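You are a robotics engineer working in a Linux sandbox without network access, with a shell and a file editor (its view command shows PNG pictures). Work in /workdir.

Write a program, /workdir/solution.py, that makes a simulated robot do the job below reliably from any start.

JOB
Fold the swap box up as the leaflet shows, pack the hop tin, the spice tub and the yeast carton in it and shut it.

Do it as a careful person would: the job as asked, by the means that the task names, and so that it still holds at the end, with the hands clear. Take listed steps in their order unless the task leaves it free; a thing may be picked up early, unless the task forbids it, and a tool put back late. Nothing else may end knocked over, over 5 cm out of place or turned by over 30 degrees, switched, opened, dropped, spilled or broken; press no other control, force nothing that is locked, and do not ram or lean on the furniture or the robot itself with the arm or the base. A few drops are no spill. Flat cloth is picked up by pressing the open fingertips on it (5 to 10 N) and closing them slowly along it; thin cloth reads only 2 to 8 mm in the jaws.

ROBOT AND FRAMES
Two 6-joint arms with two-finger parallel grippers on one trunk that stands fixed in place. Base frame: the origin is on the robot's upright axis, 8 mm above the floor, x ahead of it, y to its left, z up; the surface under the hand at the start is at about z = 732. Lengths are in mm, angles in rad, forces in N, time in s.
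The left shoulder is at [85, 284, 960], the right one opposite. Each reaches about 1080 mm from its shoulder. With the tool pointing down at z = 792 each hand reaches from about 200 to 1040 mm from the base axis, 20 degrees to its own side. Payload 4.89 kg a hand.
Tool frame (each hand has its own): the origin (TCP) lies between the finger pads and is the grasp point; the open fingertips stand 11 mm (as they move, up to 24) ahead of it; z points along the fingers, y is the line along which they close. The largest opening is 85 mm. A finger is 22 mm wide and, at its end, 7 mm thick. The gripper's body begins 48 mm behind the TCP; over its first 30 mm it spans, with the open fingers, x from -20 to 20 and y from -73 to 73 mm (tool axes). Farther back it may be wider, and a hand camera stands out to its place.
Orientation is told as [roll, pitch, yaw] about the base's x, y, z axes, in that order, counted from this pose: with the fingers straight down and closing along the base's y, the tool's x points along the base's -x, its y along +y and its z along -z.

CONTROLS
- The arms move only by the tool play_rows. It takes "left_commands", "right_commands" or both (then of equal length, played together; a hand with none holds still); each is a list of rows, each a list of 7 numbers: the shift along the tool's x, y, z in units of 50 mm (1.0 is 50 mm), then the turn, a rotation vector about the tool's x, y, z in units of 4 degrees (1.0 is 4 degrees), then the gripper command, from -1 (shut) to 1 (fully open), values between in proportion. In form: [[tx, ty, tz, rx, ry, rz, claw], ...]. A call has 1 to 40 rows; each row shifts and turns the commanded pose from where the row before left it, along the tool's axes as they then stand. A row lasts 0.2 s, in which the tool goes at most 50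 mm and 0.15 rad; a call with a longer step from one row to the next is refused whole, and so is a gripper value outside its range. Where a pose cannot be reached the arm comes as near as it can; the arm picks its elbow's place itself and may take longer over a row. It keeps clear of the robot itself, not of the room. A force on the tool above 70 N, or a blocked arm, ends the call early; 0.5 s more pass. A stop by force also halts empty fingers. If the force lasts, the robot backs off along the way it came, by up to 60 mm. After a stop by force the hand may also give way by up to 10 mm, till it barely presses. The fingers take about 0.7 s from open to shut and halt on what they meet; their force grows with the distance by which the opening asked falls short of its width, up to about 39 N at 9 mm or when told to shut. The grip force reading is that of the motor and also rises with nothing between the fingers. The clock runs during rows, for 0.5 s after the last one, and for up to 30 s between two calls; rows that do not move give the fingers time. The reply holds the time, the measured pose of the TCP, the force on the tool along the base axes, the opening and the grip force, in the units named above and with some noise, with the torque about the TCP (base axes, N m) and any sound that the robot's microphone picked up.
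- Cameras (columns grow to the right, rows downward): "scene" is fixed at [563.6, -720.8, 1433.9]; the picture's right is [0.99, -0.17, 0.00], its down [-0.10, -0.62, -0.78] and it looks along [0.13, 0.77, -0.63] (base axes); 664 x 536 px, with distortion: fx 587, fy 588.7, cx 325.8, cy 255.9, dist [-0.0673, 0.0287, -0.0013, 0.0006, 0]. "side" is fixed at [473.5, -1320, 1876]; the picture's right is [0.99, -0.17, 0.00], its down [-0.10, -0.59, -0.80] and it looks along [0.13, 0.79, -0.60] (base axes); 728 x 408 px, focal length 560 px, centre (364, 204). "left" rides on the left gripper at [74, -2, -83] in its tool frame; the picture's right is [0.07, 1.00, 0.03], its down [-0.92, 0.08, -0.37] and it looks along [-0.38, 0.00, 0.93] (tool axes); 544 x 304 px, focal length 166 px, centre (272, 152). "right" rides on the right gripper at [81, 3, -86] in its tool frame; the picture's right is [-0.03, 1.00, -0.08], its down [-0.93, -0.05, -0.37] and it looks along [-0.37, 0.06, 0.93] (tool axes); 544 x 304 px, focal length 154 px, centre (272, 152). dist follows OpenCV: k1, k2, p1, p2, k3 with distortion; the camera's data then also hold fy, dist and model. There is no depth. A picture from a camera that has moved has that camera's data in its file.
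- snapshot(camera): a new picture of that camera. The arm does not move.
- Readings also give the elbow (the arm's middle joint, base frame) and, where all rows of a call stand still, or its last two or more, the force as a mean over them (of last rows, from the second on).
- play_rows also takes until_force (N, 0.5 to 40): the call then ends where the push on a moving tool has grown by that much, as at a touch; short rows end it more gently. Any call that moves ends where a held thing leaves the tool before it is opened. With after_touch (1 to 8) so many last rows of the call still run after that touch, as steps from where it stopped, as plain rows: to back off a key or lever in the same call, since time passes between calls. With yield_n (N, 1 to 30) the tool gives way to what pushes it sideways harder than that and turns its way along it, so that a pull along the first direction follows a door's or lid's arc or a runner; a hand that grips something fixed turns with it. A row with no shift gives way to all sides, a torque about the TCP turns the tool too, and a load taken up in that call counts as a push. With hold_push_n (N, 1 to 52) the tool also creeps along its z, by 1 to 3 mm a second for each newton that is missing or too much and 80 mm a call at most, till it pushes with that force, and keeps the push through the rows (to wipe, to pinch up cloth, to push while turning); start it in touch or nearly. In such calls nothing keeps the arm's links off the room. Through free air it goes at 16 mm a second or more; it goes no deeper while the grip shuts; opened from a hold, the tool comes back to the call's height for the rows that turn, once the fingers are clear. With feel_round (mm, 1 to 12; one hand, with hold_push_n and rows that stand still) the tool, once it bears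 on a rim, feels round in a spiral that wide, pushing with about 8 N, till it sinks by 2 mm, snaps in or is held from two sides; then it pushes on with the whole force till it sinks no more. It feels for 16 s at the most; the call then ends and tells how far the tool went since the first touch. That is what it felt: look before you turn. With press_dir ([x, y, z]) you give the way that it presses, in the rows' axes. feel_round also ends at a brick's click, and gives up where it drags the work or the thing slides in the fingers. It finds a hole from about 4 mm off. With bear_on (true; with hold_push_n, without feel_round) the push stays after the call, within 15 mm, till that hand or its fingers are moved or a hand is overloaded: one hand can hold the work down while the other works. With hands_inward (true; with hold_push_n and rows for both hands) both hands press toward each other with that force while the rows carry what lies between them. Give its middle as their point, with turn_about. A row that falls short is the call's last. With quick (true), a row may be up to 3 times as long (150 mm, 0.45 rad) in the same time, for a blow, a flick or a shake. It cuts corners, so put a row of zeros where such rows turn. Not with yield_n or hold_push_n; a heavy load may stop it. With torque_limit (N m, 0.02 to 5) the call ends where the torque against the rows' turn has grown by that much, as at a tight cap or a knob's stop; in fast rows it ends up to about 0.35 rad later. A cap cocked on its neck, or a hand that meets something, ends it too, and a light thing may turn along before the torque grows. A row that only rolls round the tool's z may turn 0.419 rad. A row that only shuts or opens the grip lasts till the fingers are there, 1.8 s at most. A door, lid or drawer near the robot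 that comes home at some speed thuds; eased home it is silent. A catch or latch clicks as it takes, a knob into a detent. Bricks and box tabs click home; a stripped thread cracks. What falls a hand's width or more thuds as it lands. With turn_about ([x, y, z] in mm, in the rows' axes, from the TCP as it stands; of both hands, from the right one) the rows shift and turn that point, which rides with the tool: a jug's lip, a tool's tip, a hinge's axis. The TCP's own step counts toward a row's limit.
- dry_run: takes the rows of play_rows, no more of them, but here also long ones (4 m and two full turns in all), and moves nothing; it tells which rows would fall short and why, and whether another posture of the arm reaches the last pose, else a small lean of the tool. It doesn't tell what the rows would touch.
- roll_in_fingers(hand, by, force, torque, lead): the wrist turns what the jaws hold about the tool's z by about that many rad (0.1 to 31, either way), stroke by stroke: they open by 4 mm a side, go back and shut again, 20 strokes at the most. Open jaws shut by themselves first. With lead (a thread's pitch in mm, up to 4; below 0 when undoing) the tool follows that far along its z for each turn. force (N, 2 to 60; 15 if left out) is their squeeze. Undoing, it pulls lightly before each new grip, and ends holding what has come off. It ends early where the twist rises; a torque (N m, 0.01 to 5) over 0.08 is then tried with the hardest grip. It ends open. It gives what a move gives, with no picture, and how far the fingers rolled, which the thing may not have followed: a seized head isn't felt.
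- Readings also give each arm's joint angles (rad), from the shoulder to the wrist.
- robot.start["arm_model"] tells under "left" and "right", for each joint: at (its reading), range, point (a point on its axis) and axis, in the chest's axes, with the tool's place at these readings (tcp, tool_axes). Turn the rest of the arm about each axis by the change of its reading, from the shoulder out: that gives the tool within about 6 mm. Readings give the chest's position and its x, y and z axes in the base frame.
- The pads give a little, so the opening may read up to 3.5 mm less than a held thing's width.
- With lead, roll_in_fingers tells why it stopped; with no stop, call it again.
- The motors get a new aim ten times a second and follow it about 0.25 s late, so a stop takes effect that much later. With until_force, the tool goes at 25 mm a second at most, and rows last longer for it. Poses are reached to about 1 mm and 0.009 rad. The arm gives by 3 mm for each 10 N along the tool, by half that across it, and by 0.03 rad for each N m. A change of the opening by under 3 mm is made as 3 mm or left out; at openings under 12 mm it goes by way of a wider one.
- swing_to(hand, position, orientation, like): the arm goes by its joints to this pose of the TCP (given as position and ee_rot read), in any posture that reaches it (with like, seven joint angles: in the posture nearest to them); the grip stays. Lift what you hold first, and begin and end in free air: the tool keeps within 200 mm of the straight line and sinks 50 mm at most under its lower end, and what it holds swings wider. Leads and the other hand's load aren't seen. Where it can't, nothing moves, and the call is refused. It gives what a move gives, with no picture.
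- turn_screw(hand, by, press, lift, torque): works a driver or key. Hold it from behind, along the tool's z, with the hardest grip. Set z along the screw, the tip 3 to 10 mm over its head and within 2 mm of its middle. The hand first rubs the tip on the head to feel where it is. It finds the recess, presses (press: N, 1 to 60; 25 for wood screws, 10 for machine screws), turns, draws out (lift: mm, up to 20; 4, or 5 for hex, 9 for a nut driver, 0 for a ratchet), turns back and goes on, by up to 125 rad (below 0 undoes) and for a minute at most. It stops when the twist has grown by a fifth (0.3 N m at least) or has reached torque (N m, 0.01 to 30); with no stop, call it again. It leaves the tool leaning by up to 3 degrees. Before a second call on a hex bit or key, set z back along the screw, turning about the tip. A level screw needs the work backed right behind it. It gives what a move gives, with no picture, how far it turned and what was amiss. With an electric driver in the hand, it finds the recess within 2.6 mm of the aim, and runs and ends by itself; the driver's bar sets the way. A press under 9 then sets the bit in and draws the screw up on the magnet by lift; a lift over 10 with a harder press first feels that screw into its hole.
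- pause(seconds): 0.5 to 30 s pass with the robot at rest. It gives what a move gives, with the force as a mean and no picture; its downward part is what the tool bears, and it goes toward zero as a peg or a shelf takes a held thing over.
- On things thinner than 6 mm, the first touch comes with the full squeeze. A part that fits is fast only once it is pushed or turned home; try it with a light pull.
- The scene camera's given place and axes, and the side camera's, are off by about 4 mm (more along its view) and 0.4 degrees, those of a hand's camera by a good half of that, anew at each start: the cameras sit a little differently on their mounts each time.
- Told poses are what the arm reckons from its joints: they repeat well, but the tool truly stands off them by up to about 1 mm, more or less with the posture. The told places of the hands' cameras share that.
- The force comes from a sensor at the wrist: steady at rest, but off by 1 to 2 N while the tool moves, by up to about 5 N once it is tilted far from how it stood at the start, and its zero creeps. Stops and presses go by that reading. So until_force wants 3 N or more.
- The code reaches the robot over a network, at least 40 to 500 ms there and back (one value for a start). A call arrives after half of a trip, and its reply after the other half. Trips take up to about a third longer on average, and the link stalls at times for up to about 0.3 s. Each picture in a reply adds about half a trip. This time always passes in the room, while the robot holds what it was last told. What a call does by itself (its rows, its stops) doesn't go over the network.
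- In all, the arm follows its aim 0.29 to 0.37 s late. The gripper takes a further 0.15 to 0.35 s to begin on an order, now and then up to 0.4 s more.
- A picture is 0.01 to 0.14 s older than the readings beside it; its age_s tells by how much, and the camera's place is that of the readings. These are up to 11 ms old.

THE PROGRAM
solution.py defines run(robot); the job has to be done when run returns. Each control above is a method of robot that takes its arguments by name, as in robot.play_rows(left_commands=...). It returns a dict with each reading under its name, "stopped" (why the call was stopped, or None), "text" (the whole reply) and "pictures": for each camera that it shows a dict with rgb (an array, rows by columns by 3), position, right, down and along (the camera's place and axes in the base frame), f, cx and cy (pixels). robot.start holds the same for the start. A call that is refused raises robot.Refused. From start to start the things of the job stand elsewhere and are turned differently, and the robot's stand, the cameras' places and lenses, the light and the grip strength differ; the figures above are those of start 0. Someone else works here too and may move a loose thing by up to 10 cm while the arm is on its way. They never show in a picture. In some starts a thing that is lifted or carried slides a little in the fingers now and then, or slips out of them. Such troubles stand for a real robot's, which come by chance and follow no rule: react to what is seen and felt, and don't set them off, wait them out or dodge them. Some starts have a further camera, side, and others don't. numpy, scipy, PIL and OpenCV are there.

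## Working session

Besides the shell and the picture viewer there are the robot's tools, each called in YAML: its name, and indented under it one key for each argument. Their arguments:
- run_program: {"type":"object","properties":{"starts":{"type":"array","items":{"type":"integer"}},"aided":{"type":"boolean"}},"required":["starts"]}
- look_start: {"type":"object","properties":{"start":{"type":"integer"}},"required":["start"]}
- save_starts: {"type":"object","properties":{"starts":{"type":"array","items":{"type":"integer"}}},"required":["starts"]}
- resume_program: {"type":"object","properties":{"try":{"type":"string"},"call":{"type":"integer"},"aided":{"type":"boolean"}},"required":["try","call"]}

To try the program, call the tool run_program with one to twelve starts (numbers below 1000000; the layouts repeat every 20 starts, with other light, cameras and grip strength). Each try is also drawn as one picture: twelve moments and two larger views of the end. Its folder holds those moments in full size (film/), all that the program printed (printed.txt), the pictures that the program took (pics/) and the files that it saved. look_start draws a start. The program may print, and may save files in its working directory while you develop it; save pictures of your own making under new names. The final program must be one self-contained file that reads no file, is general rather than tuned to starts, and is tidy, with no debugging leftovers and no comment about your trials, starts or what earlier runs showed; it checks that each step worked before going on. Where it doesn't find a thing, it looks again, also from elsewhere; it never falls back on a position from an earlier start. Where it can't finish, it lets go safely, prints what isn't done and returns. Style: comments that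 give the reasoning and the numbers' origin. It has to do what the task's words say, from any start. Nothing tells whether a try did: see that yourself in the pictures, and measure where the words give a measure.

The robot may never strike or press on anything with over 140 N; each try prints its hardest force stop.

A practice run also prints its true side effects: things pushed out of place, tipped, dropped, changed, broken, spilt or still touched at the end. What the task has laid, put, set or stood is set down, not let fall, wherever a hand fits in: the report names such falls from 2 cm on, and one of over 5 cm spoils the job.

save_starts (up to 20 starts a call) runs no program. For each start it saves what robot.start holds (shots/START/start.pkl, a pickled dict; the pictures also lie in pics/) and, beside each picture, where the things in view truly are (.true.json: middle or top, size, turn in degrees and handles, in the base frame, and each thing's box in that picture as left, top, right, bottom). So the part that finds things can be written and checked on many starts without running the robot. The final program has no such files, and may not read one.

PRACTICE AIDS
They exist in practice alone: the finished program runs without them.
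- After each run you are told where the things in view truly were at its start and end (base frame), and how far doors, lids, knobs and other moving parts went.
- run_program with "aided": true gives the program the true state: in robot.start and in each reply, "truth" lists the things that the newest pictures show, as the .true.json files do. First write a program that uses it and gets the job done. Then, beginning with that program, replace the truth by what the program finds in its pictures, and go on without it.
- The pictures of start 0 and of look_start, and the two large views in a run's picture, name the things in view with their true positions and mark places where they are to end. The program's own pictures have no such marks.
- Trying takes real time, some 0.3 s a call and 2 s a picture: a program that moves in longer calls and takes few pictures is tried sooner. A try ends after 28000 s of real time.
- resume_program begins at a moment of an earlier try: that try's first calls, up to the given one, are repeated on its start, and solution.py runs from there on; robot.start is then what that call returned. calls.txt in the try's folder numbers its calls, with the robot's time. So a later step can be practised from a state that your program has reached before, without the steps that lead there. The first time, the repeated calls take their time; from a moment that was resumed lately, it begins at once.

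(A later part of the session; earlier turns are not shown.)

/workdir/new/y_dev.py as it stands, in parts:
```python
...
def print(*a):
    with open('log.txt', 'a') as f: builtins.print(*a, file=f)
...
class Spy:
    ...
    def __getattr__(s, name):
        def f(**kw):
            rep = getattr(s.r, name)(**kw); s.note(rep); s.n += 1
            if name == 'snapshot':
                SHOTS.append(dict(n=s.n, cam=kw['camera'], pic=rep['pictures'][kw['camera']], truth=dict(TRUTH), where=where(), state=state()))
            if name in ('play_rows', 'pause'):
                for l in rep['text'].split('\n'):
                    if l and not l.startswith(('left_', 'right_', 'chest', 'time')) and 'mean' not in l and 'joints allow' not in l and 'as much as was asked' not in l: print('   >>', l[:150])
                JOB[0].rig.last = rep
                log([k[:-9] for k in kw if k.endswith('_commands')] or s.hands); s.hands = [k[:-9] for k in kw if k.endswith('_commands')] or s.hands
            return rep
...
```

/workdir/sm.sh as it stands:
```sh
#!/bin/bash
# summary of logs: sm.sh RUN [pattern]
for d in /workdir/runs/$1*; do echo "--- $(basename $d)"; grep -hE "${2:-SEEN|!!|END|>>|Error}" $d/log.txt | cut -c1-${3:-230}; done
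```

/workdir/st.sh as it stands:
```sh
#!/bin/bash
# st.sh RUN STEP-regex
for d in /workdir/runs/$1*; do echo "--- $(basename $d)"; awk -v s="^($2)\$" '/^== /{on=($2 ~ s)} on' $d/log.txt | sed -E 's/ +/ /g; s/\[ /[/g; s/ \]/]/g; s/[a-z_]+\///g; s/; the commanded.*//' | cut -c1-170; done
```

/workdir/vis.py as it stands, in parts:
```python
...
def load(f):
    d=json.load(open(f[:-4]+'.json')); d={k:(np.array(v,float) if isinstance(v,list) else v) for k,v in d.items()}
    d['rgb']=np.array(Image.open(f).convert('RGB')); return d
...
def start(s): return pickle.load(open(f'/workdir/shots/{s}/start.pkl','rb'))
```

run_program:
  starts: [60,61,64,65,67,69]
  aided: true

```text
start 60: the program ran to its end; ended at 739 s after 325 calls; force stops 0; side effects: yeast carton was let fall 3 cm into its place; picture: runs/045_start60/film.png
truly, at the start (base frame, mm): swap box middle [659.0, 117.0, 734.0], turned -140.0 degrees; hop tin middle [678.0, 395.0, 743.0], turned 141.0 degrees; swap box inside top [660.0, 116.0, 735.0], turned -140.0 degrees; spice tub middle [574.0, 366.0, 743.0], turned 111.0 degrees; yeast carton middle [729.0, -290.0, 742.0], turned 155.0 degrees; swap box inner wall middle [551.0, 245.0, 734.0], turned to -0.0 degrees (shut 90.0, open 0.0); swap box left front ear middle [676.0, 272.0, 734.0], turned to -0.0 degrees (shut 90.0, open 0.0); swap box right back ear middle [643.0, -38.0, 734.0], turned to 0.0 degrees (shut 90.0, open 0.0); swap box wall top middle [570.0, 222.0, 734.0], turned to -0.0 degrees (shut 90.0, open 0.0); swap box front wall middle [589.0, 200.0, 734.0], turned to -0.0 degrees (shut 90.0, open 0.0); swap box right lid wing middle [720.0, -113.0, 734.0], turned to 0.0 degrees (shut 90.0, open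 0.0); swap box right side middle [573.0, 44.0, 734.0], turned to -0.0 degrees (shut 90.0, open 0.0); swap box left side middle [746.0, 190.0, 734.0], turned to -0.0 degrees (shut 90.0, open 0.0); swap box back wall middle [729.0, 34.0, 734.0], turned to -0.0 degrees (shut 90.0, open 0.0); swap box right front ear middle [504.0, 126.0, 734.0], turned to -0.0 degrees (shut 90.0, open 0.0); swap box lid middle [796.0, -44.0, 734.0], turned to 0.0 degrees (shut 90.0, open 0.0)
truly, at the end (base frame, mm): swap box middle [636.0, 78.0, 734.0], turned -167.0 degrees; hop tin middle [671.0, 95.0, 746.0], turned -146.0 degrees; swap box inside top [636.0, 76.0, 735.0], turned -167.0 degrees; spice tub middle [593.0, 77.0, 746.0], turned 124.0 degrees; yeast carton middle [830.0, -337.0, 742.0], turned 155.0 degrees; empty beer bottle middle [718.0, -464.0, 847.0], turned 107.0 degrees; swap box lid flap middle [697.0, -186.0, 852.0], turned to 40.5 degrees (shut 90.0, open 0.0); swap box left lid wing middle [757.0, -88.0, 815.0], turned to 93.9 degrees (shut 90.0, open 0.0); swap box lid middle [680.0, -113.0, 795.0], turned to -0.7 degrees (shut 90.0, open 0.0); swap box right lid wing middle [601.0, -125.0, 815.0], turned to 96.7 degrees (shut 90.0, open 0.0); swap box back wall middle [660.0, -25.0, 747.0], turned to 28.9 degrees (shut 90.0, open 0.0); swap box left back ear middle [710.0, 12.0, 760.0], turned to 84.4 degrees (shut 90.0, open 0.0); swap box wall top middle [618.0, 154.0, 786.0], turned to 94.0 degrees (shut 90.0, open 0.0); swap box right front ear middle [562.0, 141.0, 760.0], turned to 89.6 degrees (shut 90.0, open 0.0); swap box front wall middle [617.0, 157.0, 760.0], turned to 89.5 degrees (shut 90.0, open 0.0); swap box inner wall middle [619.0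, 150.0, 760.0], turned to 85.2 degrees (shut 90.0, open 0.0)
truly, parts that move: swap box inner wall turns from 90 (shut) to 0 (open) degrees: -0 at the start, -0.9 to 111.3 on the way, 85.2 at the end; swap box left front ear turns from 90 (shut) to 0 (open) degrees: -0 at the start, -34.9 to 146.9 on the way, 89.6 at the end; swap box right back ear turns from 90 (shut) to 0 (open) degrees: 0 at the start, -49.6 to 147.7 on the way, 85.8 at the end; swap box wall top turns from 90 (shut) to 0 (open) degrees: -0 at the start, -0 to 97.6 on the way, 94 at the end; swap box front wall turns from 90 (shut) to 0 (open) degrees: -0 at the start, -0 to 90.6 on the way, 89.5 at the end; swap box right lid wing turns from 90 (shut) to 0 (open) degrees: 0 at the start, 0 to 163.4 on the way, 96.7 at the end; swap box right side turns from 90 (shut) to 0 (open) degrees: -0 at the start, -0 to 152.2 on the way, 90 at the end; swap box left side turns from 90 (shut) to 0 (open) degrees: -0 at the start, -0 to 148.5 on the way, 89.7 at the end

start 61: the program ran to its end; ended at 477 s after 189 calls; force stops 0; side effects: none; picture: runs/045_start61/film.png
truly, at the start (base frame, mm): swap box middle [629.0, 36.0, 737.0], turned -157.0 degrees; hop tin middle [570.0, 422.0, 747.0], turned 108.0 degrees; swap box inside top [630.0, 35.0, 739.0], turned -157.0 degrees; spice tub middle [719.0, 304.0, 747.0], turned 117.0 degrees; yeast carton middle [848.0, -360.0, 746.0], turned 137.0 degrees; screen cleaner middle [850.0, 462.0, 806.0], turned 159.0 degrees; swap box right back ear middle [567.0, -106.0, 737.0], turned to 0.0 degrees (shut 90.0, open 0.0); swap box left front ear middle [692.0, 179.0, 737.0], turned to -0.0 degrees (shut 90.0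, open 0.0); swap box right side middle [525.0, -7.0, 737.0], turned to -0.0 degrees (shut 90.0, open 0.0); swap box right lid wing middle [618.0, -201.0, 737.0], turned to 0.0 degrees (shut 90.0, open 0.0); swap box back wall middle [671.0, -63.0, 737.0], turned to -0.0 degrees (shut 90.0, open 0.0); swap box inner wall middle [565.0, 191.0, 737.0], turned to -0.0 degrees (shut 90.0, open 0.0); swap box wall top middle [576.0, 164.0, 737.0], turned to -0.0 degrees (shut 90.0, open 0.0); swap box lid middle [711.0, -158.0, 737.0], turned to 0.0 degrees (shut 90.0, open 0.0); swap box front wall middle [588.0, 136.0, 737.0], turned to -0.0 degrees (shut 90.0, open 0.0); swap box right front ear middle [484.0, 92.0, 737.0], turned to -0.0 degrees (shut 90.0, open 0.0)
truly, at the end (base frame, mm): swap box middle [623.0, 56.0, 738.0], turned -167.0 degrees; hop tin middle [570.0, 422.0, 747.0], turned 108.0 degrees; swap box inside top [624.0, 54.0, 739.0], turned -167.0 degrees; spice tub middle [719.0, 304.0, 747.0], turned 117.0 degrees; yeast carton middle [848.0, -360.0, 746.0], turned 137.0 degrees; swap box inner wall middle [603.0, 141.0, 791.0], turned to 67.8 degrees (shut 90.0, open 0.0); swap box wall top middle [598.0, 166.0, 783.0], turned to 48.7 degrees (shut 90.0, open 0.0); swap box front wall middle [601.0, 151.0, 759.0], turned to 52.2 degrees (shut 90.0, open 0.0); swap box right front ear middle [549.0, 121.0, 765.0], turned to 86.1 degrees (shut 90.0, open 0.0); swap box left front ear middle [662.0, 147.0, 765.0], turned to 86.1 degrees (shut 90.0, open 0.0); swap box lid middle [671.0, -150.0, 738.0], turned to -0.0 degrees (shut 90.0, open 0.0); swap box lid flap middle [694.0, -246.0, 738.0], turned to 0.0 degrees (shut 90.0, open 0.0); swap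 box right side middle [538.0, 36.0, 764.0], turned to 88.3 degrees (shut 90.0, open 0.0); swap box right lid wing middle [572.0, -176.0, 738.0], turned to 0.1 degrees (shut 90.0, open 0.0); swap box left side middle [708.0, 76.0, 764.0], turned to 88.3 degrees (shut 90.0, open 0.0); swap box left lid wing middle [772.0, -130.0, 738.0], turned to 0.0 degrees (shut 90.0, open 0.0)
truly, parts that move: swap box right back ear turns from 90 (shut) to 0 (open) degrees: 0 at the start, -48.7 to 148.9 on the way, 86.3 at the end; swap box left front ear turns from 90 (shut) to 0 (open) degrees: -0 at the start, -47.5 to 144.6 on the way, 86.1 at the end; swap box right side turns from 90 (shut) to 0 (open) degrees: -0 at the start, -0 to 152 on the way, 88.3 at the end; swap box right lid wing turns from 90 (shut) to 0 (open) degrees: 0 at the start, 0 to 0.1 on the way, 0.1 at the end; swap box back wall turns from 90 (shut) to 0 (open) degrees: -0 at the start, -0 to 0.5 on the way, 0 at the end; swap box inner wall turns from 90 (shut) to 0 (open) degrees: -0 at the start, -0 to 120 on the way, 67.8 at the end; swap box wall top turns from 90 (shut) to 0 (open) degrees: -0 at the start, -0 to 98.1 on the way, 48.7 at the end; swap box lid turns from 90 (shut) to 0 (open) degrees: 0 at the start, -0.2 to 0 on the way, -0 at the end

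start 64: the program ran to its end; ended at 517 s after 201 calls; force stops 0; side effects: none; picture: runs/045_start64/film.png
truly, at the start (base frame, mm): swap box middle [587.0, 218.0, 740.0], turned -158.0 degrees; hop tin middle [579.0, -231.0, 750.0], turned -29.0 degrees; swap box inside top [588.0, 216.0, 742.0], turned -158.0 degrees; spice tub middle [414.0, 458.0, 751.0], turned -161.0 degrees; yeast carton middle [639.0, 656.0, 749.0], turned 153.0 degrees; swap box right back ear middle [522.0, 76.0, 740.0], turned to 0.0 degrees (shut 90.0, open 0.0); swap box right lid wing middle [571.0, -19.0, 740.0], turned to 0.0 degrees (shut 90.0, open 0.0); swap box back wall middle [627.0, 117.0, 740.0], turned to -0.0 degrees (shut 90.0, open 0.0); swap box lid middle [665.0, 22.0, 740.0], turned to 0.0 degrees (shut 90.0, open 0.0); swap box right side middle [482.0, 176.0, 740.0], turned to -0.0 degrees (shut 90.0, open 0.0); swap box lid flap middle [702.0, -70.0, 740.0], turned to 0.0 degrees (shut 90.0, open 0.0); swap box left lid wing middle [762.0, 56.0, 740.0], turned to 0.0 degrees (shut 90.0, open 0.0); swap box left back ear middle [732.0, 160.0, 740.0], turned to 0.0 degrees (shut 90.0, open 0.0); swap box inner wall middle [525.0, 374.0, 740.0], turned to -0.0 degrees (shut 90.0, open 0.0); swap box left side middle [692.0, 260.0, 740.0], turned to -0.0 degrees (shut 90.0, open 0.0); swap box right front ear middle [442.0, 276.0, 740.0], turned to -0.0 degrees (shut 90.0, open 0.0)
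truly, at the end (base frame, mm): swap box middle [582.0, 195.0, 740.0], turned -173.0 degrees; hop tin middle [579.0, -231.0, 750.0], turned -29.0 degrees; swap box inside top [582.0, 194.0, 742.0], turned -173.0 degrees; spice tub middle [414.0, 458.0, 751.0], turned -161.0 degrees; yeast carton middle [639.0, 656.0, 749.0], turned 153.0 degrees; swap box inner wall middle [571.0, 282.0, 794.0], turned to 66.5 degrees (shut 90.0, open 0.0); swap box wall top middle [568.0, 308.0, 786.0], turned to 49.8 degrees (shut 90.0, open 0.0); swap box front wall middle [570.0, 293.0, 761.0], turned to 52.1 degrees (shut 90.0, open 0.0); swap box right front ear middle [514.0, 268.0, 768.0], turned to 86.2 degrees (shut 90.0, open 0.0); swap box left front ear middle [630.0, 283.0, 768.0], turned to 85.8 degrees (shut 90.0, open 0.0); swap box lid middle [609.0, -14.0, 740.0], turned to -0.0 degrees (shut 90.0, open 0.0); swap box lid flap middle [621.0, -112.0, 740.0], turned to 0.0 degrees (shut 90.0, open 0.0); swap box right side middle [496.0, 184.0, 767.0], turned to 88.5 degrees (shut 90.0, open 0.0); swap box right lid wing middle [508.0, -30.0, 740.0], turned to 0.0 degrees (shut 90.0, open 0.0); swap box left lid wing middle [711.0, -4.0, 740.0], turned to 0.0 degrees (shut 90.0, open 0.0); swap box left side middle [669.0, 207.0, 767.0], turned to 88.0 degrees (shut 90.0, open 0.0)
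truly, parts that move: swap box right back ear turns from 90 (shut) to 0 (open) degrees: 0 at the start, -49.7 to 145.5 on the way, 84.3 at the end; swap box right lid wing turns from 90 (shut) to 0 (open) degrees: 0 at the start, 0 to 0.1 on the way, 0 at the end; swap box back wall turns from 90 (shut) to 0 (open) degrees: -0 at the start, -0 to 0.4 on the way, 0 at the end; swap box lid turns from 90 (shut) to 0 (open) degrees: 0 at the start, -0.1 to 0 on the way, -0 at the end; swap box right side turns from 90 (shut) to 0 (open) degrees: -0 at the start, -0 to 152.2 on the way, 88.5 at the end; swap box lid flap turns from 90 (shut) to 0 (open) degrees: 0 at the start, 0 to 0 on the way, 0 at the end; swap box left lid wing turns from 90 (shut) to 0 (open) degrees: 0 at the start, 0 to 0.1 on the way, 0 at the end; swap box left back ear turns from 90 (shut) to 0 (open) degrees: 0 at the start, -38 to 145.9 on the way, 84.5 at the end

start 65: the program ran to its end; ended at 519 s after 201 calls; force stops 0; side effects: none; picture: runs/045_start65/film.png
truly, at the start (base frame, mm): swap box middle [542.0, 6.0, 736.0], turned -25.0 degrees; hop tin middle [634.0, 414.0, 747.0], turned 8.0 degrees; swap box inside top [542.0, 8.0, 738.0], turned -25.0 degrees; spice tub middle [701.0, -253.0, 746.0], turned -43.0 degrees; yeast carton middle [537.0, 519.0, 745.0], turned -12.0 degrees; swap box right front ear middle [598.0, -139.0, 736.0], turned to -0.0 degrees (shut 90.0, open 0.0); swap box right side middle [644.0, -42.0, 736.0], turned to -0.0 degrees (shut 90.0, open 0.0); swap box front wall middle [496.0, -92.0, 736.0], turned to -0.0 degrees (shut 90.0, open 0.0); swap box wall top middle [483.0, -119.0, 736.0], turned to -0.0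 degrees (shut 90.0, open 0.0); swap box inner wall middle [471.0, -146.0, 736.0], turned to -0.0 degrees (shut 90.0, open 0.0); swap box right back ear middle [690.0, 56.0, 736.0], turned to 0.0 degrees (shut 90.0, open 0.0); swap box lid flap middle [673.0, 287.0, 736.0], turned to 0.0 degrees (shut 90.0, open 0.0); swap box back wall middle [587.0, 104.0, 736.0], turned to -0.0 degrees (shut 90.0, open 0.0); swap box left front ear middle [394.0, -43.0, 736.0], turned to -0.0 degrees (shut 90.0, open 0.0); swap box left lid wing middle [540.0, 244.0, 736.0], turned to 0.0 degrees (shut 90.0, open 0.0); swap box left side middle [439.0, 54.0, 736.0], turned to -0.0 degrees (shut 90.0, open 0.0)
truly, at the end (base frame, mm): swap box middle [583.0, -46.0, 737.0], turned -5.0 degrees; hop tin middle [634.0, 414.0, 747.0], turned 8.0 degrees; swap box inside top [584.0, -44.0, 738.0], turned -5.0 degrees; spice tub middle [701.0, -253.0, 746.0], turned -43.0 degrees; yeast carton middle [537.0, 519.0, 745.0], turned -12.0 degrees; swap box inner wall middle [576.0, -132.0, 790.0], turned to 66.9 degrees (shut 90.0, open 0.0); swap box wall top middle [574.0, -159.0, 782.0], turned to 49.7 degrees (shut 90.0, open 0.0); swap box front wall middle [575.0, -143.0, 758.0], turned to 52.1 degrees (shut 90.0, open 0.0); swap box right front ear middle [634.0, -130.0, 764.0], turned to 86.4 degrees (shut 90.0, open 0.0); swap box left front ear middle [519.0, -120.0, 764.0], turned to 86.4 degrees (shut 90.0, open 0.0); swap box lid middle [601.0, 165.0, 736.0], turned to -0.0 degrees (shut 90.0, open 0.0); swap box lid flap middle [610.0, 263.0, 737.0], turned to 0.0 degrees (shut 90.0, open 0.0); swap box left lid wing middle [500.0, 177.0, 737.0], turned to 0.1 degrees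 (shut 90.0, open 0.0); swap box right lid wing middle [704.0, 159.0, 737.0], turned to 0.0 degrees (shut 90.0, open 0.0); swap box right side middle [670.0, -53.0, 763.0], turned to 88.4 degrees (shut 90.0, open 0.0); swap box left side middle [497.0, -38.0, 763.0], turned to 88.7 degrees (shut 90.0, open 0.0)
truly, parts that move: swap box right front ear turns from 90 (shut) to 0 (open) degrees: -0 at the start, -42.6 to 148.7 on the way, 86.4 at the end; swap box right side turns from 90 (shut) to 0 (open) degrees: -0 at the start, -0 to 150.4 on the way, 88.4 at the end; swap box front wall turns from 90 (shut) to 0 (open) degrees: -0 at the start, -0 to 90.5 on the way, 52.1 at the end; swap box wall top turns from 90 (shut) to 0 (open) degrees: -0 at the start, -0 to 98 on the way, 49.7 at the end; swap box inner wall turns from 90 (shut) to 0 (open) degrees: -0 at the start, -1.4 to 119.6 on the way, 66.9 at the end; swap box right back ear turns from 90 (shut) to 0 (open) degrees: 0 at the start, -42.6 to 146.1 on the way, 85.5 at the end; swap box lid flap turns from 90 (shut) to 0 (open) degrees: 0 at the start, 0 to 0 on the way, 0 at the end; swap box back wall turns from 90 (shut) to 0 (open) degrees: -0 at the start, -0 to 0.7 on the way, 0 at the end

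start 67: the program ran to its end; ended at 663 s after 281 calls; force stops 0; side effects: none; picture: runs/045_start67/film.png
truly, at the start (base frame, mm): swap box middle [654.0, -229.0, 749.0], turned 31.0 degrees; hop tin middle [907.0, 169.0, 758.0], turned 85.0 degrees; swap box inside top [653.0, -227.0, 750.0], turned 31.0 degrees; spice tub middle [516.0, -501.0, 757.0], turned -171.0 degrees; yeast carton middle [712.0, 118.0, 757.0], turned -27.0 degrees; swap box right lid wing middle [630.0, 8.0, 749.0], turned to 0.0 degrees (shut 90.0, open 0.0); swap box left front ear middle [613.0, -379.0, 749.0], turned to -0.0 degrees (shut 90.0, open 0.0); swap box lid flap middle [493.0, 36.0, 749.0], turned to 0.0 degrees (shut 90.0, open 0.0); swap box lid middle [544.0, -48.0, 749.0], turned to -0.0 degrees (shut 90.0, open 0.0); swap box right back ear middle [694.0, -78.0, 749.0], turned to 0.0 degrees (shut 90.0, open 0.0); swap box inner wall middle [741.0, -372.0, 749.0], turned to -0.0 degrees (shut 90.0, open 0.0); swap box wall top middle [726.0, -347.0, 749.0], turned to -0.0 degrees (shut 90.0, open 0.0); swap box front wall middle [710.0, -321.0, 749.0], turned to -0.0 degrees (shut 90.0, open 0.0); swap box left side middle [557.0, -288.0, 749.0], turned to 0.0 degrees (shut 90.0, open 0.0); swap box back wall middle [597.0, -136.0, 749.0], turned to -0.0 degrees (shut 90.0, open 0.0); winter ale bottle middle [851.0, 299.0, 863.0], turned -22.0 degrees
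truly, at the end (base frame, mm): swap box middle [655.0, -131.0, 749.0], turned -5.0 degrees; hop tin middle [907.0, 169.0, 758.0], turned 85.0 degrees; swap box inside top [655.0, -129.0, 750.0], turned -5.0 degrees; spice tub middle [516.0, -501.0, 757.0], turned -171.0 degrees; yeast carton middle [700.0, 325.0, 757.0], turned -27.0 degrees; winter ale bottle middle [851.0, 299.0, 863.0], turned -22.0 degrees; swap box right lid wing middle [750.0, 43.0, 839.0], turned to 94.4 degrees (shut 90.0, open 0.0); swap box lid flap middle [677.0, 128.0, 884.0], turned to 40.4 degrees (shut 90.0, open 0.0); disc case middle [1154.0, 125.0, 810.0], turned -172.0 degrees; swap box lid middle [671.0, 58.0, 820.0], turned to -0.1 degrees (shut 90.0, open 0.0); swap box right back ear middle [719.0, -56.0, 775.0], turned to 85.5 degrees (shut 90.0, open 0.0); swap box left lid wing middle [590.0, 56.0, 839.0], turned to 95.1 degrees (shut 90.0, open 0.0); swap box back wall middle [664.0, -28.0, 764.0], turned to 33.5 degrees (shut 90.0, open 0.0); swap box right side middle [741.0, -138.0, 775.0], turned to 89.9 degrees (shut 90.0, open 0.0); swap box left front ear middle [591.0, -204.0, 775.0], turned to 89.6 degrees (shut 90.0, open 0.0); swap box wall top middle [648.0, -209.0, 802.0], turned to 92.5 degrees (shut 90.0, open 0.0)
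truly, parts that move: swap box right lid wing turns from 90 (shut) to 0 (open) degrees: 0 at the start, 0 to 159.8 on the way, 94.4 at the end; swap box left front ear turns from 90 (shut) to 0 (open) degrees: -0 at the start, -52 to 147.3 on the way, 89.6 at the end; swap box lid flap turns from 90 (shut) to 0 (open) degrees: 0 at the start, 0 to 61.6 on the way, 40.4 at the end; swap box lid turns from 90 (shut) to 0 (open) degrees: -0 at the start, -0.1 to 0.1 on the way, -0.1 at the end; swap box right back ear turns from 90 (shut) to 0 (open) degrees: 0 at the start, -41.6 to 144.8 on the way, 85.5 at the end; swap box inner wall turns from 90 (shut) to 0 (open) degrees: -0 at the start, -1.4 to 111.8 on the way, 86.8 at the end; swap box wall top turns from 90 (shut) to 0 (open) degrees: -0 at the start, -0 to 97.9 on the way, 92.5 at the end; swap box front wall turns from 90 (shut) to 0 (open) degrees: -0 at the start, -0 to 90.6 on the way, 89.5 at the end

start 69: the program ran to its end; ended at 525 s after 220 calls; force stops 0; side effects: none; picture: runs/045_start69/film.png
truly, at the start (base frame, mm): swap box middle [573.0, 107.0, 744.0], turned 180.0 degrees; hop tin middle [662.0, -287.0, 752.0], turned 64.0 degrees; swap box inside top [573.0, 105.0, 745.0], turned 180.0 degrees; spice tub middle [723.0, 284.0, 754.0], turned 62.0 degrees; yeast carton middle [584.0, 375.0, 753.0], turned -66.0 degrees; swap box lid middle [572.0, -105.0, 744.0], turned to 0.0 degrees (shut 90.0, open 0.0); swap box lid flap middle [572.0, -203.0, 744.0], turned to 0.0 degrees (shut 90.0, open 0.0); swap box right lid wing middle [470.0, -107.0, 744.0], turned to 0.0 degrees (shut 90.0, open 0.0); swap box inner wall middle [574.0, 274.0, 744.0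], turned to -0.0 degrees (shut 90.0, open 0.0); swap box left lid wing middle [675.0, -108.0, 744.0], turned to 0.0 degrees (shut 90.0, open 0.0); swap box wall top middle [574.0, 245.0, 744.0], turned to -0.0 degrees (shut 90.0, open 0.0); swap box back wall middle [573.0, -2.0, 744.0], turned to -0.0 degrees (shut 90.0, open 0.0); swap box front wall middle [574.0, 215.0, 744.0], turned to -0.0 degrees (shut 90.0, open 0.0); swap box right back ear middle [460.0, 0.0, 744.0], turned to 0.0 degrees (shut 90.0, open 0.0); swap box right front ear middle [461.0, 215.0, 744.0], turned to -0.0 degrees (shut 90.0, open 0.0); swap box left front ear middle [687.0, 214.0, 744.0], turned to -0.0 degrees (shut 90.0, open 0.0)
truly, at the end (base frame, mm): swap box middle [633.0, -10.0, 744.0], turned -174.0 degrees; hop tin middle [671.0, -470.0, 752.0], turned 63.0 degrees; swap box inside top [633.0, -12.0, 745.0], turned -174.0 degrees; spice tub middle [723.0, 284.0, 754.0], turned 62.0 degrees; yeast carton middle [584.0, 375.0, 753.0], turned -66.0 degrees; swap box inner wall middle [624.0, 77.0, 797.0], turned to 67.9 degrees (shut 90.0, open 0.0); swap box wall top middle [621.0, 103.0, 789.0], turned to 48.6 degrees (shut 90.0, open 0.0); swap box front wall middle [622.0, 88.0, 765.0], turned to 52.1 degrees (shut 90.0, open 0.0); swap box left front ear middle [682.0, 76.0, 771.0], turned to 86.0 degrees (shut 90.0, open 0.0); swap box right front ear middle [567.0, 64.0, 771.0], turned to 86.6 degrees (shut 90.0, open 0.0); swap box lid middle [655.0, -220.0, 744.0], turned to -0.0 degrees (shut 90.0, open 0.0); swap box lid flap middle [666.0, -318.0, 744.0], turned to 0.0 degrees (shut 90.0, open 0.0); swap box left lid wing middle [758.0, -212.0, 744.0], turned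 to 0.0 degrees (shut 90.0, open 0.0); swap box left side middle [720.0, 0.0, 770.0], turned to 88.0 degrees (shut 90.0, open 0.0); swap box right lid wing middle [554.0, -234.0, 744.0], turned to 0.0 degrees (shut 90.0, open 0.0); swap box right side middle [546.0, -19.0, 770.0], turned to 89.0 degrees (shut 90.0, open 0.0)
truly, parts that move: swap box lid turns from 90 (shut) to 0 (open) degrees: 0 at the start, -0.1 to 0 on the way, -0 at the end; swap box lid flap turns from 90 (shut) to 0 (open) degrees: 0 at the start, 0 to 0 on the way, 0 at the end; swap box right lid wing turns from 90 (shut) to 0 (open) degrees: 0 at the start, 0 to 0.1 on the way, 0 at the end; swap box inner wall turns from 90 (shut) to 0 (open) degrees: -0 at the start, -1.4 to 120.4 on the way, 67.9 at the end; swap box left lid wing turns from 90 (shut) to 0 (open) degrees: 0 at the start, 0 to 0 on the way, 0 at the end; swap box wall top turns from 90 (shut) to 0 (open) degrees: -0 at the start, -0 to 98.1 on the way, 48.6 at the end; swap box back wall turns from 90 (shut) to 0 (open) degrees: -0 at the start, -0 to 0.9 on the way, 0 at the end; swap box front wall turns from 90 (shut) to 0 (open) degrees: -0 at the start, -0 to 90.5 on the way, 52.1 at the end
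```

```bash
cd /workdir && ./sm.sh 045 '!!|END|>> [^h]|Error' 200
```

```text
--- 045_start60
   >> the right forearm leant on something, up to 81 N
   >> stops so far: 1
   >> stopped in row 9 (right hand): the arm was blocked (forearm on something outside); the commanded pose is now the measured one
   >> stops so far: 1
   >> stops so far: 1
   >> stops so far: 1
   >> stops so far: 1
   >> stops so far: 1
   >> stops so far: 1
   >> stops so far: 1
   >> stops so far: 1
   >> stops so far: 1
   >> stops so far: 1
   >> stops so far: 1
   >> stops so far: 1
   >> stops so far: 1
   >> stops so far: 1
   >> stops so far: 1
   >> stops so far: 1
   >> stops so far: 1
   >> stops so far: 1
   >> stops so far: 1
   >> stops so far: 1
   >> stops so far: 1
   >> stops so far: 1
   >> stops so far: 1
   >> stops so far: 1
   >> stops so far: 1
   >> stops so far: 1
   >> stops so far: 1
   >> stops so far: 1
   >> stops so far: 1
   >> stops so far: 1
   >> stops so far: 1
   >> stops so far: 1
   >> stops so far: 1
   >> stops so far: 1
   >> stops so far: 1
   >> stops so far: 1
   >> stops so far: 1
   >> stops so far: 1
   >> stops so far: 1
   >> stops so far: 1
   >> stops so far: 1
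   >> stops so far: 1
   >> stops so far: 1
   >> stops so far: 1
   >> stops so far: 1
   >> stops so far: 1
   >> stops so far: 1
   >> stops so far: 1
   >> stops so far: 1
   >> stops so far: 1
   >> stops so far: 1
   >> stops so far: 1
   >> stops so far: 1
   >> stops so far: 1
   >> stops so far: 1
   >> stops so far: 1
   >> stops so far: 1
   >> stops so far: 1
   >> stops so far: 1
   >> stops so far: 1
   >> stops so far: 1
   >> stops so far: 1
   >> stops so far: 1
   >> stops so far: 1
   >> stops so far: 1
   >> stops so far: 1
   >> stops so far: 1
   >> stops so far: 1
   >> stops so far: 1
   >> stops so far: 1
   >> stops so far: 1
   >> stops so far: 1
   >> stops so far: 1
   >> stops so far: 1
   >> stops so far: 1
   >> stops so far: 1
   >> stops so far: 1
   >> stops so far: 1
   >> stops so far: 1
   >> stops so far: 1
   >> stops so far: 1
   >> stops so far: 1
   >> stops so far: 1
   >> stops so far: 1
   >> stops so far: 1
   >> stops so far: 1
   >> stops so far: 1
   >> stops so far: 1
   >> stops so far: 1
   >> stops so far: 1
   >> stops so far: 1
   >> stops so far: 1
   >> stops so far: 1
   >> stops so far: 1
   >> stops so far: 1
   >> stops so far: 1
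   >> stops so far: 1
   >> stops so far: 1
   >> stops so far: 1
   >> stops so far: 1
   >> stops so far: 1
   >> stops so far: 1
   >> stops so far: 1
   >> stops so far: 1
   >> stops so far: 1
   >> stops so far: 1
   >> stops so far: 1
   >> stops so far: 1
   >> stops so far: 1
   >> stops so far: 1
   >> stops so far: 1
   >> stops so far: 1
   >> stops so far: 1
   >> stops so far: 1
   >> stops so far: 1
   >> stops so far: 1
   >> stops so far: 1
   >> stops so far: 1
   >> stops so far: 1
   >> stops so far: 1
   >> stops so far: 1
   >> stops so far: 1
   >> stops so far: 1
   >> stops so far: 1
   >> stops so far: 1
   >> stops so far: 1
   >> stops so far: 1
   >> stops so far: 1
   >> stops so far: 1
   >> stops so far: 1
   >> stops so far: 1
   >> stops so far: 1
   >> stops so far: 1
   >> stops so far: 1
   >> stops so far: 1
   >> stops so far: 1
   >> stops so far: 1
   >> stops so far: 1
   >> stops so far: 1
   >> stops so far: 1
   >> stops so far: 1
   >> stops so far: 1
   >> stops so far: 1
   >> stops so far: 1
   >> stops so far: 1
   >> stops so far: 1
   >> stops so far: 1
   >> stops so far: 1
   >> stops so far: 1
   >> stops so far: 1
   >> stops so far: 1
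   >> stops so far: 1
   >> stops so far: 1
   >> stops so far: 1
   >> stops so far: 1
   >> stops so far: 1
   >> stops so far: 1
   >> stops so far: 1
   >> stops so far: 1
   >> stops so far: 1
   >> stops so far: 1
   >> stops so far: 1
   >> stops so far: 1
   >> stops so far: 1
   >> stops so far: 1
   >> stops so far: 1
   >> stops so far: 1
   >> stops so far: 1
   >> stops so far: 1
   >> stops so far: 1
   >> stops so far: 1
   >> stops so far: 1
   >> stops so far: 1
   >> stops so far: 1
   >> stops so far: 1
   >> stops so far: 1
   >> stops so far: 1
   >> stops so far: 1
   >> stops so far: 1
   >> stops so far: 1
   >> stops so far: 1
   >> stops so far: 1
   >> stops so far: 1
   >> stops so far: 1
   >> stops so far: 1
   >> stops so far: 1
   >> stops so far: 1
   >> stops so far: 1
   >> stops so far: 1
   >> stops so far: 1
   >> stops so far: 1
   >> stops so far: 1
   >> stops so far: 1
   >> stops so far: 1
   >> stops so far: 1
   >> stops so far: 1
   >> stops so far: 1
   >> stops so far: 1
   >> stops so far: 1
   >> stops so far: 1
   >> stops so far: 1
   >> stops so far: 1
   >> stops so far: 1
   >> stops so far: 1
   >> stops so far: 1
   >> stops so far: 1
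   >> stops so far: 1
   >> stops so far: 1
   >> stops so far: 1
   >> the right forearm leant on something, up to 6 N
   >> stops so far: 1
   >> the right forearm leant on something, up to 80 N
   >> stops so far: 2
   >> stopped in row 4 (right hand): the arm was blocked (forearm on something outside); the commanded pose is now the measured one
!! SETBACK the fingers came down on the yeast carton
   >> stops so far: 2
   >> stops so far: 2
   >> stops so far: 2
   >> stops so far: 2
   >> stops so far: 2
   >> stops so far: 2
   >> stops so far: 2
   >> the right forearm leant on something, up to 13 N
   >> stops so far: 2
   >> the right forearm leant on something, up to 81 N
   >> stops so far: 3
   >> stopped in row 4 (right hand): the arm was blocked (forearm on something outside); the commanded pose is now the measured one
!! SETBACK the fingers came down on the yeast carton
   >> stops so far: 3
   >> stops so far: 3
   >> stops so far: 3
   >> stops so far: 3
   >> stops so far: 3
   >> stops so far: 3
   >> stops so far: 3
   >> the right forearm leant on something, up to 13 N
   >> stops so far: 3
   >> the right forearm leant on something, up to 81 N
   >> stops so far: 4
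   >> stopped in row 4 (right hand): the arm was blocked (forearm on something outside); the commanded pose is now the measured one
!! SETBACK the fingers came down on the yeast carton
   >> stops so far: 4
   >> stops so far: 4
   >> stops so far: 4
   >> stops so far: 4
   >> stops so far: 4
   >> stops so far: 4
   >> stops so far: 4
   >> the right forearm leant on something, up to 8 N
   >> stops so far: 4
   >> the right forearm leant on something, up to 81 N
   >> stops so far: 5
   >> stopped in row 4 (right hand): the arm was blocked (forearm on something outside); the commanded pose is now the measured one
!! SETBACK the fingers came down on the yeast carton
   >> stops so far: 5
END t=738 real=977 bw=29 fbe=84 ffe=90 fs=90 fwg=94 f=40 fw=90 iw=85 l=-1 nbe=86 nfe=90 ns=90 nwg=97 wt=94 hop [-38.  -9.  12.] t0 spi [42. -9. 12.] t0 yea [-96. 448.   8.] t0
--- 045_start61
!! SETBACK the front wall stands at 52 degrees
!! SETBACK the front wall stands at 53 degrees
!! SETBACK the front wall stands at 52 degrees
!! SETBACK the front wall stands at 52 degrees
END t=477 real=680 bw=0 fbe=86 ffe=86 fs=88 fwg=0 f=0 fw=52 iw=68 l=-0 nbe=86 nfe=86 ns=88 nwg=0 wt=49 hop [ -31. -369.    9.] t0 spi [-149. -220.    9.] t0 yea [-126.  456.    8.] t0
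--- 045_start64
!! SETBACK the front wall stands at 54 degrees
!! SETBACK the front wall stands at 54 degrees
!! SETBACK the front wall stands at 54 degrees
!! SETBACK the front wall stands at 53 degrees
END t=516 real=731 bw=0 fbe=84 ffe=86 fs=88 fwg=0 f=0 fw=52 iw=66 l=-0 nbe=84 nfe=86 ns=88 nwg=0 wt=50 hop [ 55. 422.  10.] t0 spi [ 135. -282.   11.] t0 yea [-113. -451.    9.] t0
--- 045_start65
!! SETBACK the front wall stands at 55 degrees
!! SETBACK the front wall stands at 55 degrees
!! SETBACK the front wall stands at 54 degrees
!! SETBACK the front wall stands at 55 degrees
END t=518 real=752 bw=0 fbe=86 ffe=86 fs=88 fwg=0 f=0 fw=52 iw=67 l=-0 nbe=86 nfe=86 ns=89 nwg=0 wt=50 hop [-11. 463.  10.] t0 spi [-136. -196.    9.] t0 yea [ 95. 559.   8.] t0
--- 045_start67
   >> left hand out of reach, approached as far as the arm can: row 14 (row 14: joint 3 at its end (1 is at the shoulder); short by 21.0 mm and 0.14 rad)
   >> the left forearm leant on something, up to 19 N
   >> the left forearm leant on something, up to 81 N
   >> stops so far: 1
   >> stopped in row 4 (left hand): the arm was blocked (forearm on something outside); the commanded pose is now the measured one
!! SETBACK the fingers came down on the hop tin
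   >> stops so far: 1
   >> stops so far: 1
   >> stops so far: 1
   >> left hand out of reach, approached as far as the arm can: row 3 (row 3: joint 3 at its end (1 is at the shoulder); short by 11.0 mm and 0.0 rad)
   >> stops so far: 1
   >> stops so far: 1
   >> stops so far: 1
   >> stops so far: 1
   >> the left forearm leant on something, up to 18 N
   >> stops so far: 1
   >> the left forearm leant on something, up to 81 N
   >> stops so far: 2
   >> stopped in row 4 (left hand): the arm was blocked (forearm on something outside); the commanded pose is now the measured one
!! SETBACK the fingers came down on the hop tin
   >> stops so far: 2
   >> stops so far: 2
   >> stops so far: 2
   >> left hand out of reach, approached as far as the arm can: row 3 (row 3: joint 3 at its end (1 is at the shoulder); short by 11.0 mm and 0.0 rad)
   >> stops so far: 2
   >> stops so far: 2
   >> stops so far: 2
   >> stops so far: 2
   >> the left forearm leant on something, up to 18 N
   >> stops so far: 2
   >> the left forearm leant on something, up to 81 N
   >> stops so far: 3
   >> stopped in row 4 (left hand): the arm was blocked (forearm on something outside); the commanded pose is now the measured one
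!! SETBACK the fingers came down on the hop tin
   >> stops so far: 3
   >> stops so far: 3
   >> stops so far: 3
   >> left hand out of reach, approached as far as the arm can: row 3 (row 3: joint 3 at its end (1 is at the shoulder); short by 11.0 mm and 0.0 rad)
   >> stops so far: 3
   >> stops so far: 3
   >> stops so far: 3
   >> stops so far: 3
   >> the left forearm leant on something, up to 33 N
   >> stops so far: 3
   >> the left forearm leant on something, up to 81 N
   >> stops so far: 4
   >> stopped in row 4 (left hand): the arm was blocked (forearm on something outside); the commanded pose is now the measured one
!! SETBACK the fingers came down on the hop tin
   >> stops so far: 4
END t=662 real=904 bw=34 fbe=86 ffe=90 fs=90 fwg=94 f=40 fw=90 iw=87 l=-0 nbe=86 nfe=90 ns=90 nwg=95 wt=92 hop [-225.  321.    9.] t0 spi [ 106. -381.    8.] t0 yea [ -5. 458.   8.] t0
--- 045_start69
!! SETBACK the front wall stands at 55 degrees
!! SETBACK the front wall stands at 55 degrees
!! SETBACK the front wall stands at 54 degrees
!! SETBACK the front wall stands at 55 degrees
END t=524 real=785 bw=0 fbe=85 ffe=86 fs=88 fwg=0 f=0 fw=52 iw=68 l=-0 nbe=86 nfe=87 ns=89 nwg=0 wt=49 hop [ 10. 461.   8.] t0 spi [-120. -283.   10.] t0 yea [   8. -388.    9.] t0
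```

```bash
cd /workdir
sed -i "s/and 'as much as was asked' not in l:/and 'as much as was asked' not in l and 'so far' not in l:/" new/y_dev.py; sed -i '/stops so far/d' runs/045*/log.txt; sed -i 's/| cut -c1-${3:-230}/| cut -c1-${3:-230} | uniq | tail -${4:-8}/' sm.sh
for s in 60 61 65; do ./st.sh 045_start$s '7' | grep -vE "press K|hold K|look_d" | head -12; done; python3 - <<'EOF'
import pickle,numpy as np
s=pickle.load(open('/workdir/shots/0/start.pkl','rb'))
for h in ('left','right'):
    m=s['arm_model'][h]; print(h,{k:v for k,v in m.items() if k!='joints'})
    for j in m['joints']: print(' ',j)
EOF
python3 -c "
from PIL import Image
im=Image.open('/workdir/runs/045_start67/film.png'); print(im.size)"; ls runs/045_start67/film | head -20 | tr '\n' ' '
```

```text
--- 045_start60
== 7 roll the inner wall over #162 t=398
 >> hardest press of base, trunk or arm so far: 80 N
 >> hardest press of base, trunk or arm so far: 80 N
 >> hardest press of base, trunk or arm so far: 80 N
 >> hardest press of base, trunk or arm so far: 80 N
 >> hardest press of base, trunk or arm so far: 80 N
#167 411s inner_wall F [0.1 -183.7 58.5] [-0.3 -1.5 1.8] w57.8/0
 >> hardest press of base, trunk or arm so far: 80 N
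#168 417s inner_wall F [0.2 -62.1 36.9] [-0.7 0.1 2.6] w47.9/1 ffe=91 fs=90 fw=89 iw=15 nfe=91 ns=90 wt=97
 >> hardest press of base, trunk or arm so far: 80 N
#169 419s inner_wall F [-0.3 -74. 19.2] [1.4 1.6 3.5] w31.2/2 iw=60
--- 045_start61
== 7 roll the inner wall over #120 t=324
#125 337s inner_wall F [1. -183.9 58.1] [2.9 1.3 3.4] w58.1/0
#126 342s inner_wall F [0.1 -63.5 37.3] [-4.5 -2. 0.8] w48.3/0 ffe=93 fs=90 fw=90 iw=14 nfe=90 ns=90 wt=98
#127 344s inner_wall F [-0.2 -74. 19.2] [-3.2 1.5 0.4] w32.3/1 ffe=91 iw=58
#128 345s inner_wall F [-0.3 -80.3 20.5] [-1.5 -9.1 5.6] w14.3/37 iw=112 wt=68
#129 346s inner_wall F [-0.4 -79.3 20.1] [-2. -5.9 4.9] w13.6/36
#130 348s inner_wall F [-0.1 -78. 19.9] [-3.8 -3.2 6.3] w9.9/38 iw=117 wt=62
#131 349s inner_wall F [-0.5 -77.7 20.1] [-3.4 -0.8 4.8] w9.2/38 iw=119 wt=61
#132 350s inner_wall F [-0.5 -77.5 20.] [-3.1 4.8 2.5] w9.5/38
#133 354s inner_wall F [-0.2 -78.2 89.2] [-2.7 -1.3 -3.7] w30.3/0 ffe=87 fw=52 iw=67 nfe=87 wt=51
 SEEN 335 [-1.1 0.7 1.7 -0.2] fw 52/52 wt 75/51 iw 104/67
--- 045_start65
== 7 roll the inner wall over #136 t=362
#140 376s inner_wall F [0. -183.9 57.] [-1.3 0. -0.5] w58.5/0
#141 381s inner_wall F [-0.4 -63. 37.5] [1.5 -0.3 3.7] w48.6/0 ffe=90 fw=90 iw=13 nfe=90 ns=90 wt=97
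#142 384s inner_wall F [-0.6 -73.7 19.] [0.6 2.5 2.5] w31.9/2 iw=58
#143 385s inner_wall F [-0.8 -80.7 20.2] [2.1 -8.1 8.6] w14.4/35 iw=112 wt=68
#144 386s inner_wall F [-0.9 -79.5 19.8] [0.7 -5.6 5.8] w13.7/35
#145 388s inner_wall F [-0.6 -78.3 19.3] [1.1 -2. 6.4] w10.3/36
#146 389s inner_wall F [-0.9 -77.9 19.4] [-1.4 1.2 5.9] w9.1/36 iw=113 wt=67
#147 390s inner_wall F [-0.9 -77.6 19.4] [-0.6 2.4 5.1] w9.5/36
#148 393s inner_wall F [0.5 -78.1 90.9] [0.9 -0.1 0.3] w30.4/0 iw=108 wt=70
 SEEN 292 [0.4 0.1 1.3 -0.2] fw 55/52 wt 75/52 iw 104/66
left {'at': [-0.18431, 0.25901, 0.0, 1.71583, 1.97467, 1.57027, -0.18431], 'range': [[-2.96706, 2.96706], [-1.65806, 1.95477], [0.0, 0.0], [0.03491, 2.86234], [-1.15192, 4.76475], [-2.96706, 2.96706], [-3.05433, 3.05433]], 'point': [[60.0, 420.0, 0.0], [85.3, 284.3, 0.0], [85.3, 284.3, 0.0], [168.3, 433.1, 410.8], [522.6, 499.1, 256.7], [545.9, 374.3, 256.7], [644.2, 392.5, 156.6]], 'axis': [[0.0, 0.0, -1.0], [-0.1832, 0.9831, 0.0], [0.0, 0.0, 0.0], [-0.1832, 0.9831, 0.0], [0.1832, -0.9831, 0.0], [0.9831, 0.1832, -0.0003], [0.0002, 0.0005, 1.0]], 'slides': [False, False, False, False, False, False, False], 'tcp': [644.2, 392.5, 14.6], 'tool_axes': [[-1.0, 0.0, 0.0002], [0.0, 1.0, -0.0005], [-0.0002, -0.0005, -1.0]]}
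(1280, 1000)
00_0s.png 01_25s.png 02_56s.png 03_99s.png 04_125s.png 05_161s.png 06_208s.png 07_265s.png 08_332s.png 09_466s.png 10_575s.png 11_663s.png Traceback (most recent call last):
  File "<stdin>", line 5, in <module>
KeyError: 'joints'
```

```bash
cd /workdir && sed -i '/so far/d' runs/045*/log.txt; for s in 60 67 64 69; do ./st.sh 045_start$s '7' | grep -vE "press K|hold K|look_d" | sed -n '1p;6,11p'; done; python3 - <<'EOF'
import pickle,numpy as np
s=pickle.load(open('/workdir/shots/0/start.pkl','rb'))
m=s['arm_model']['right']; print({k:m[k] for k in('at','point','axis','tcp')})
from PIL import Image
a=Image.open('/workdir/runs/045_start67/film/11_663s.png'); b=Image.open(sorted(__import__('glob').glob('/workdir/runs/045_start60/film/*'))[-1]); print(a.size,b.size)
a.thumbnail((600,600)); b.thumbnail((600,600))
im=Image.new('RGB',(1200,max(a.size[1],b.size[1]))); im.paste(a,(0,0)); im.paste(b,(600,0)); im.save('/workdir/tmp/a.png')
EOF
```

```text
--- 045_start60
#170 421s inner_wall F [-0.3 -80.7 20.] [1.7 -12.5 8.8] w14.8/33 iw=110 wt=70
#171 422s inner_wall F [-0.4 -79.4 19.4] [3.1 -6.6 6.4] w13.7/29
#172 424s inner_wall F [-0.5 -78.2 18.8] [0.1 -2.8 4.1] w10.3/32
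#173 426s inner_wall F [-0.7 -77.6 19.1] [-0.2 -0.5 3.8] w9.1/29
#174 427s inner_wall F [-0.6 -77.4 19.1] [-0.6 3.9 4.6] w9.5/30
#175 430s inner_wall F [0.2 -76.7 89.4] [0.6 1.4 -2.2] w30.4/0 iw=104 wt=75
--- 045_start67
#169 418s inner_wall F [-0.8 -79.7 20.3] [4.9 -5.7 8.6] w14.7/28 iw=111 wt=69
#170 419s inner_wall F [-0.8 -78.6 19.8] [3.7 -2.2 6.8] w13.4/28
#171 421s inner_wall F [-0.8 -77.4 19.3] [3.8 -1.9 6.5] w10.2/28
#172 422s inner_wall F [-0.9 -77. 19.2] [1.8 2.6 6.6] w9.3/29 ffe=90 nfe=90
#173 423s inner_wall F [-0.9 -76.9 19.1] [1.9 6. 5.6] w9.6/29
#174 425s inner_wall F [-0.2 -78.7 90.] [2.1 0.8 -0.7] w30.4/0 iw=105 wt=74
--- 045_start64
#140 380s inner_wall F [-0.6 -81.7 19.7] [2.1 -12.5 8.7] w15.1/30 iw=111 wt=69
#141 382s inner_wall F [-0.7 -80.4 19.2] [2.3 -10.4 7.1] w13.5/28
#142 383s inner_wall F [-0.8 -79. 19.2] [1.1 -6.9 3.5] w10.9/29 iw=114 wt=66
#143 384s inner_wall F [-1. -78.5 19.1] [0.6 -2.7 3.9] w9.1/30 ffe=90 iw=116 wt=64
#144 386s inner_wall F [-0.9 -78.3 19.1] [-0. -0.9 6.3] w9.6/30
#145 388s inner_wall F [-0.2 -78.8 90.1] [1.3 -1.3 -2.] w30.4/0 ffe=86 fs=88 fw=52 iw=66 nfe=87 wt=52
--- 045_start69
#159 395s inner_wall F [-0.2 -79.7 20.1] [-0.5 -6.8 10.3] w14.4/44 iw=112 wt=68
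#160 396s inner_wall F [-0.3 -78.5 19.9] [-0.5 -1.5 9.6] w13.2/43 iw=114 wt=66
#161 397s inner_wall F [-0.2 -77.2 20.1] [-1.3 1. 8.8] w10.0/43 iw=120 wt=60
#162 399s inner_wall F [-0.2 -76.8 20.] [-1.6 5.9 10.7] w9.2/44
#163 400s inner_wall F [-0.4 -76.8 20.] [-1.8 9.5 7.9] w9.2/44
#164 402s inner_wall F [0.9 -78.2 90.1] [-0.8 3.3 2.3] w30.0/0 ffe=86 fs=88 fw=52 iw=67 nfe=87 wt=51
{'at': [0.39706, 0.28623, 0.0, 1.58214, 1.86837, 1.56888, 0.39636], 'point': [[60.0, -420.0, 0.0], [6.6, -292.7, 0.0], [6.6, -292.7, 0.0], [168.0, -367.1, 407.7], [513.6, -222.2, 292.7], [464.5, -105.1, 292.7], [556.6, -66.3, 192.7]], 'axis': [[0.0, 0.0, 1.0], [-0.3867, 0.9222, 0.0], [0.0, 0.0, 0.0], [-0.3867, 0.9222, 0.0], [0.3867, -0.9222, 0.0], [-0.9222, -0.3867, 0.0002], [-0.0009, 0.0017, -1.0]], 'tcp': [556.5, -66.0, 50.6]}
(640, 400) (640, 400)
```

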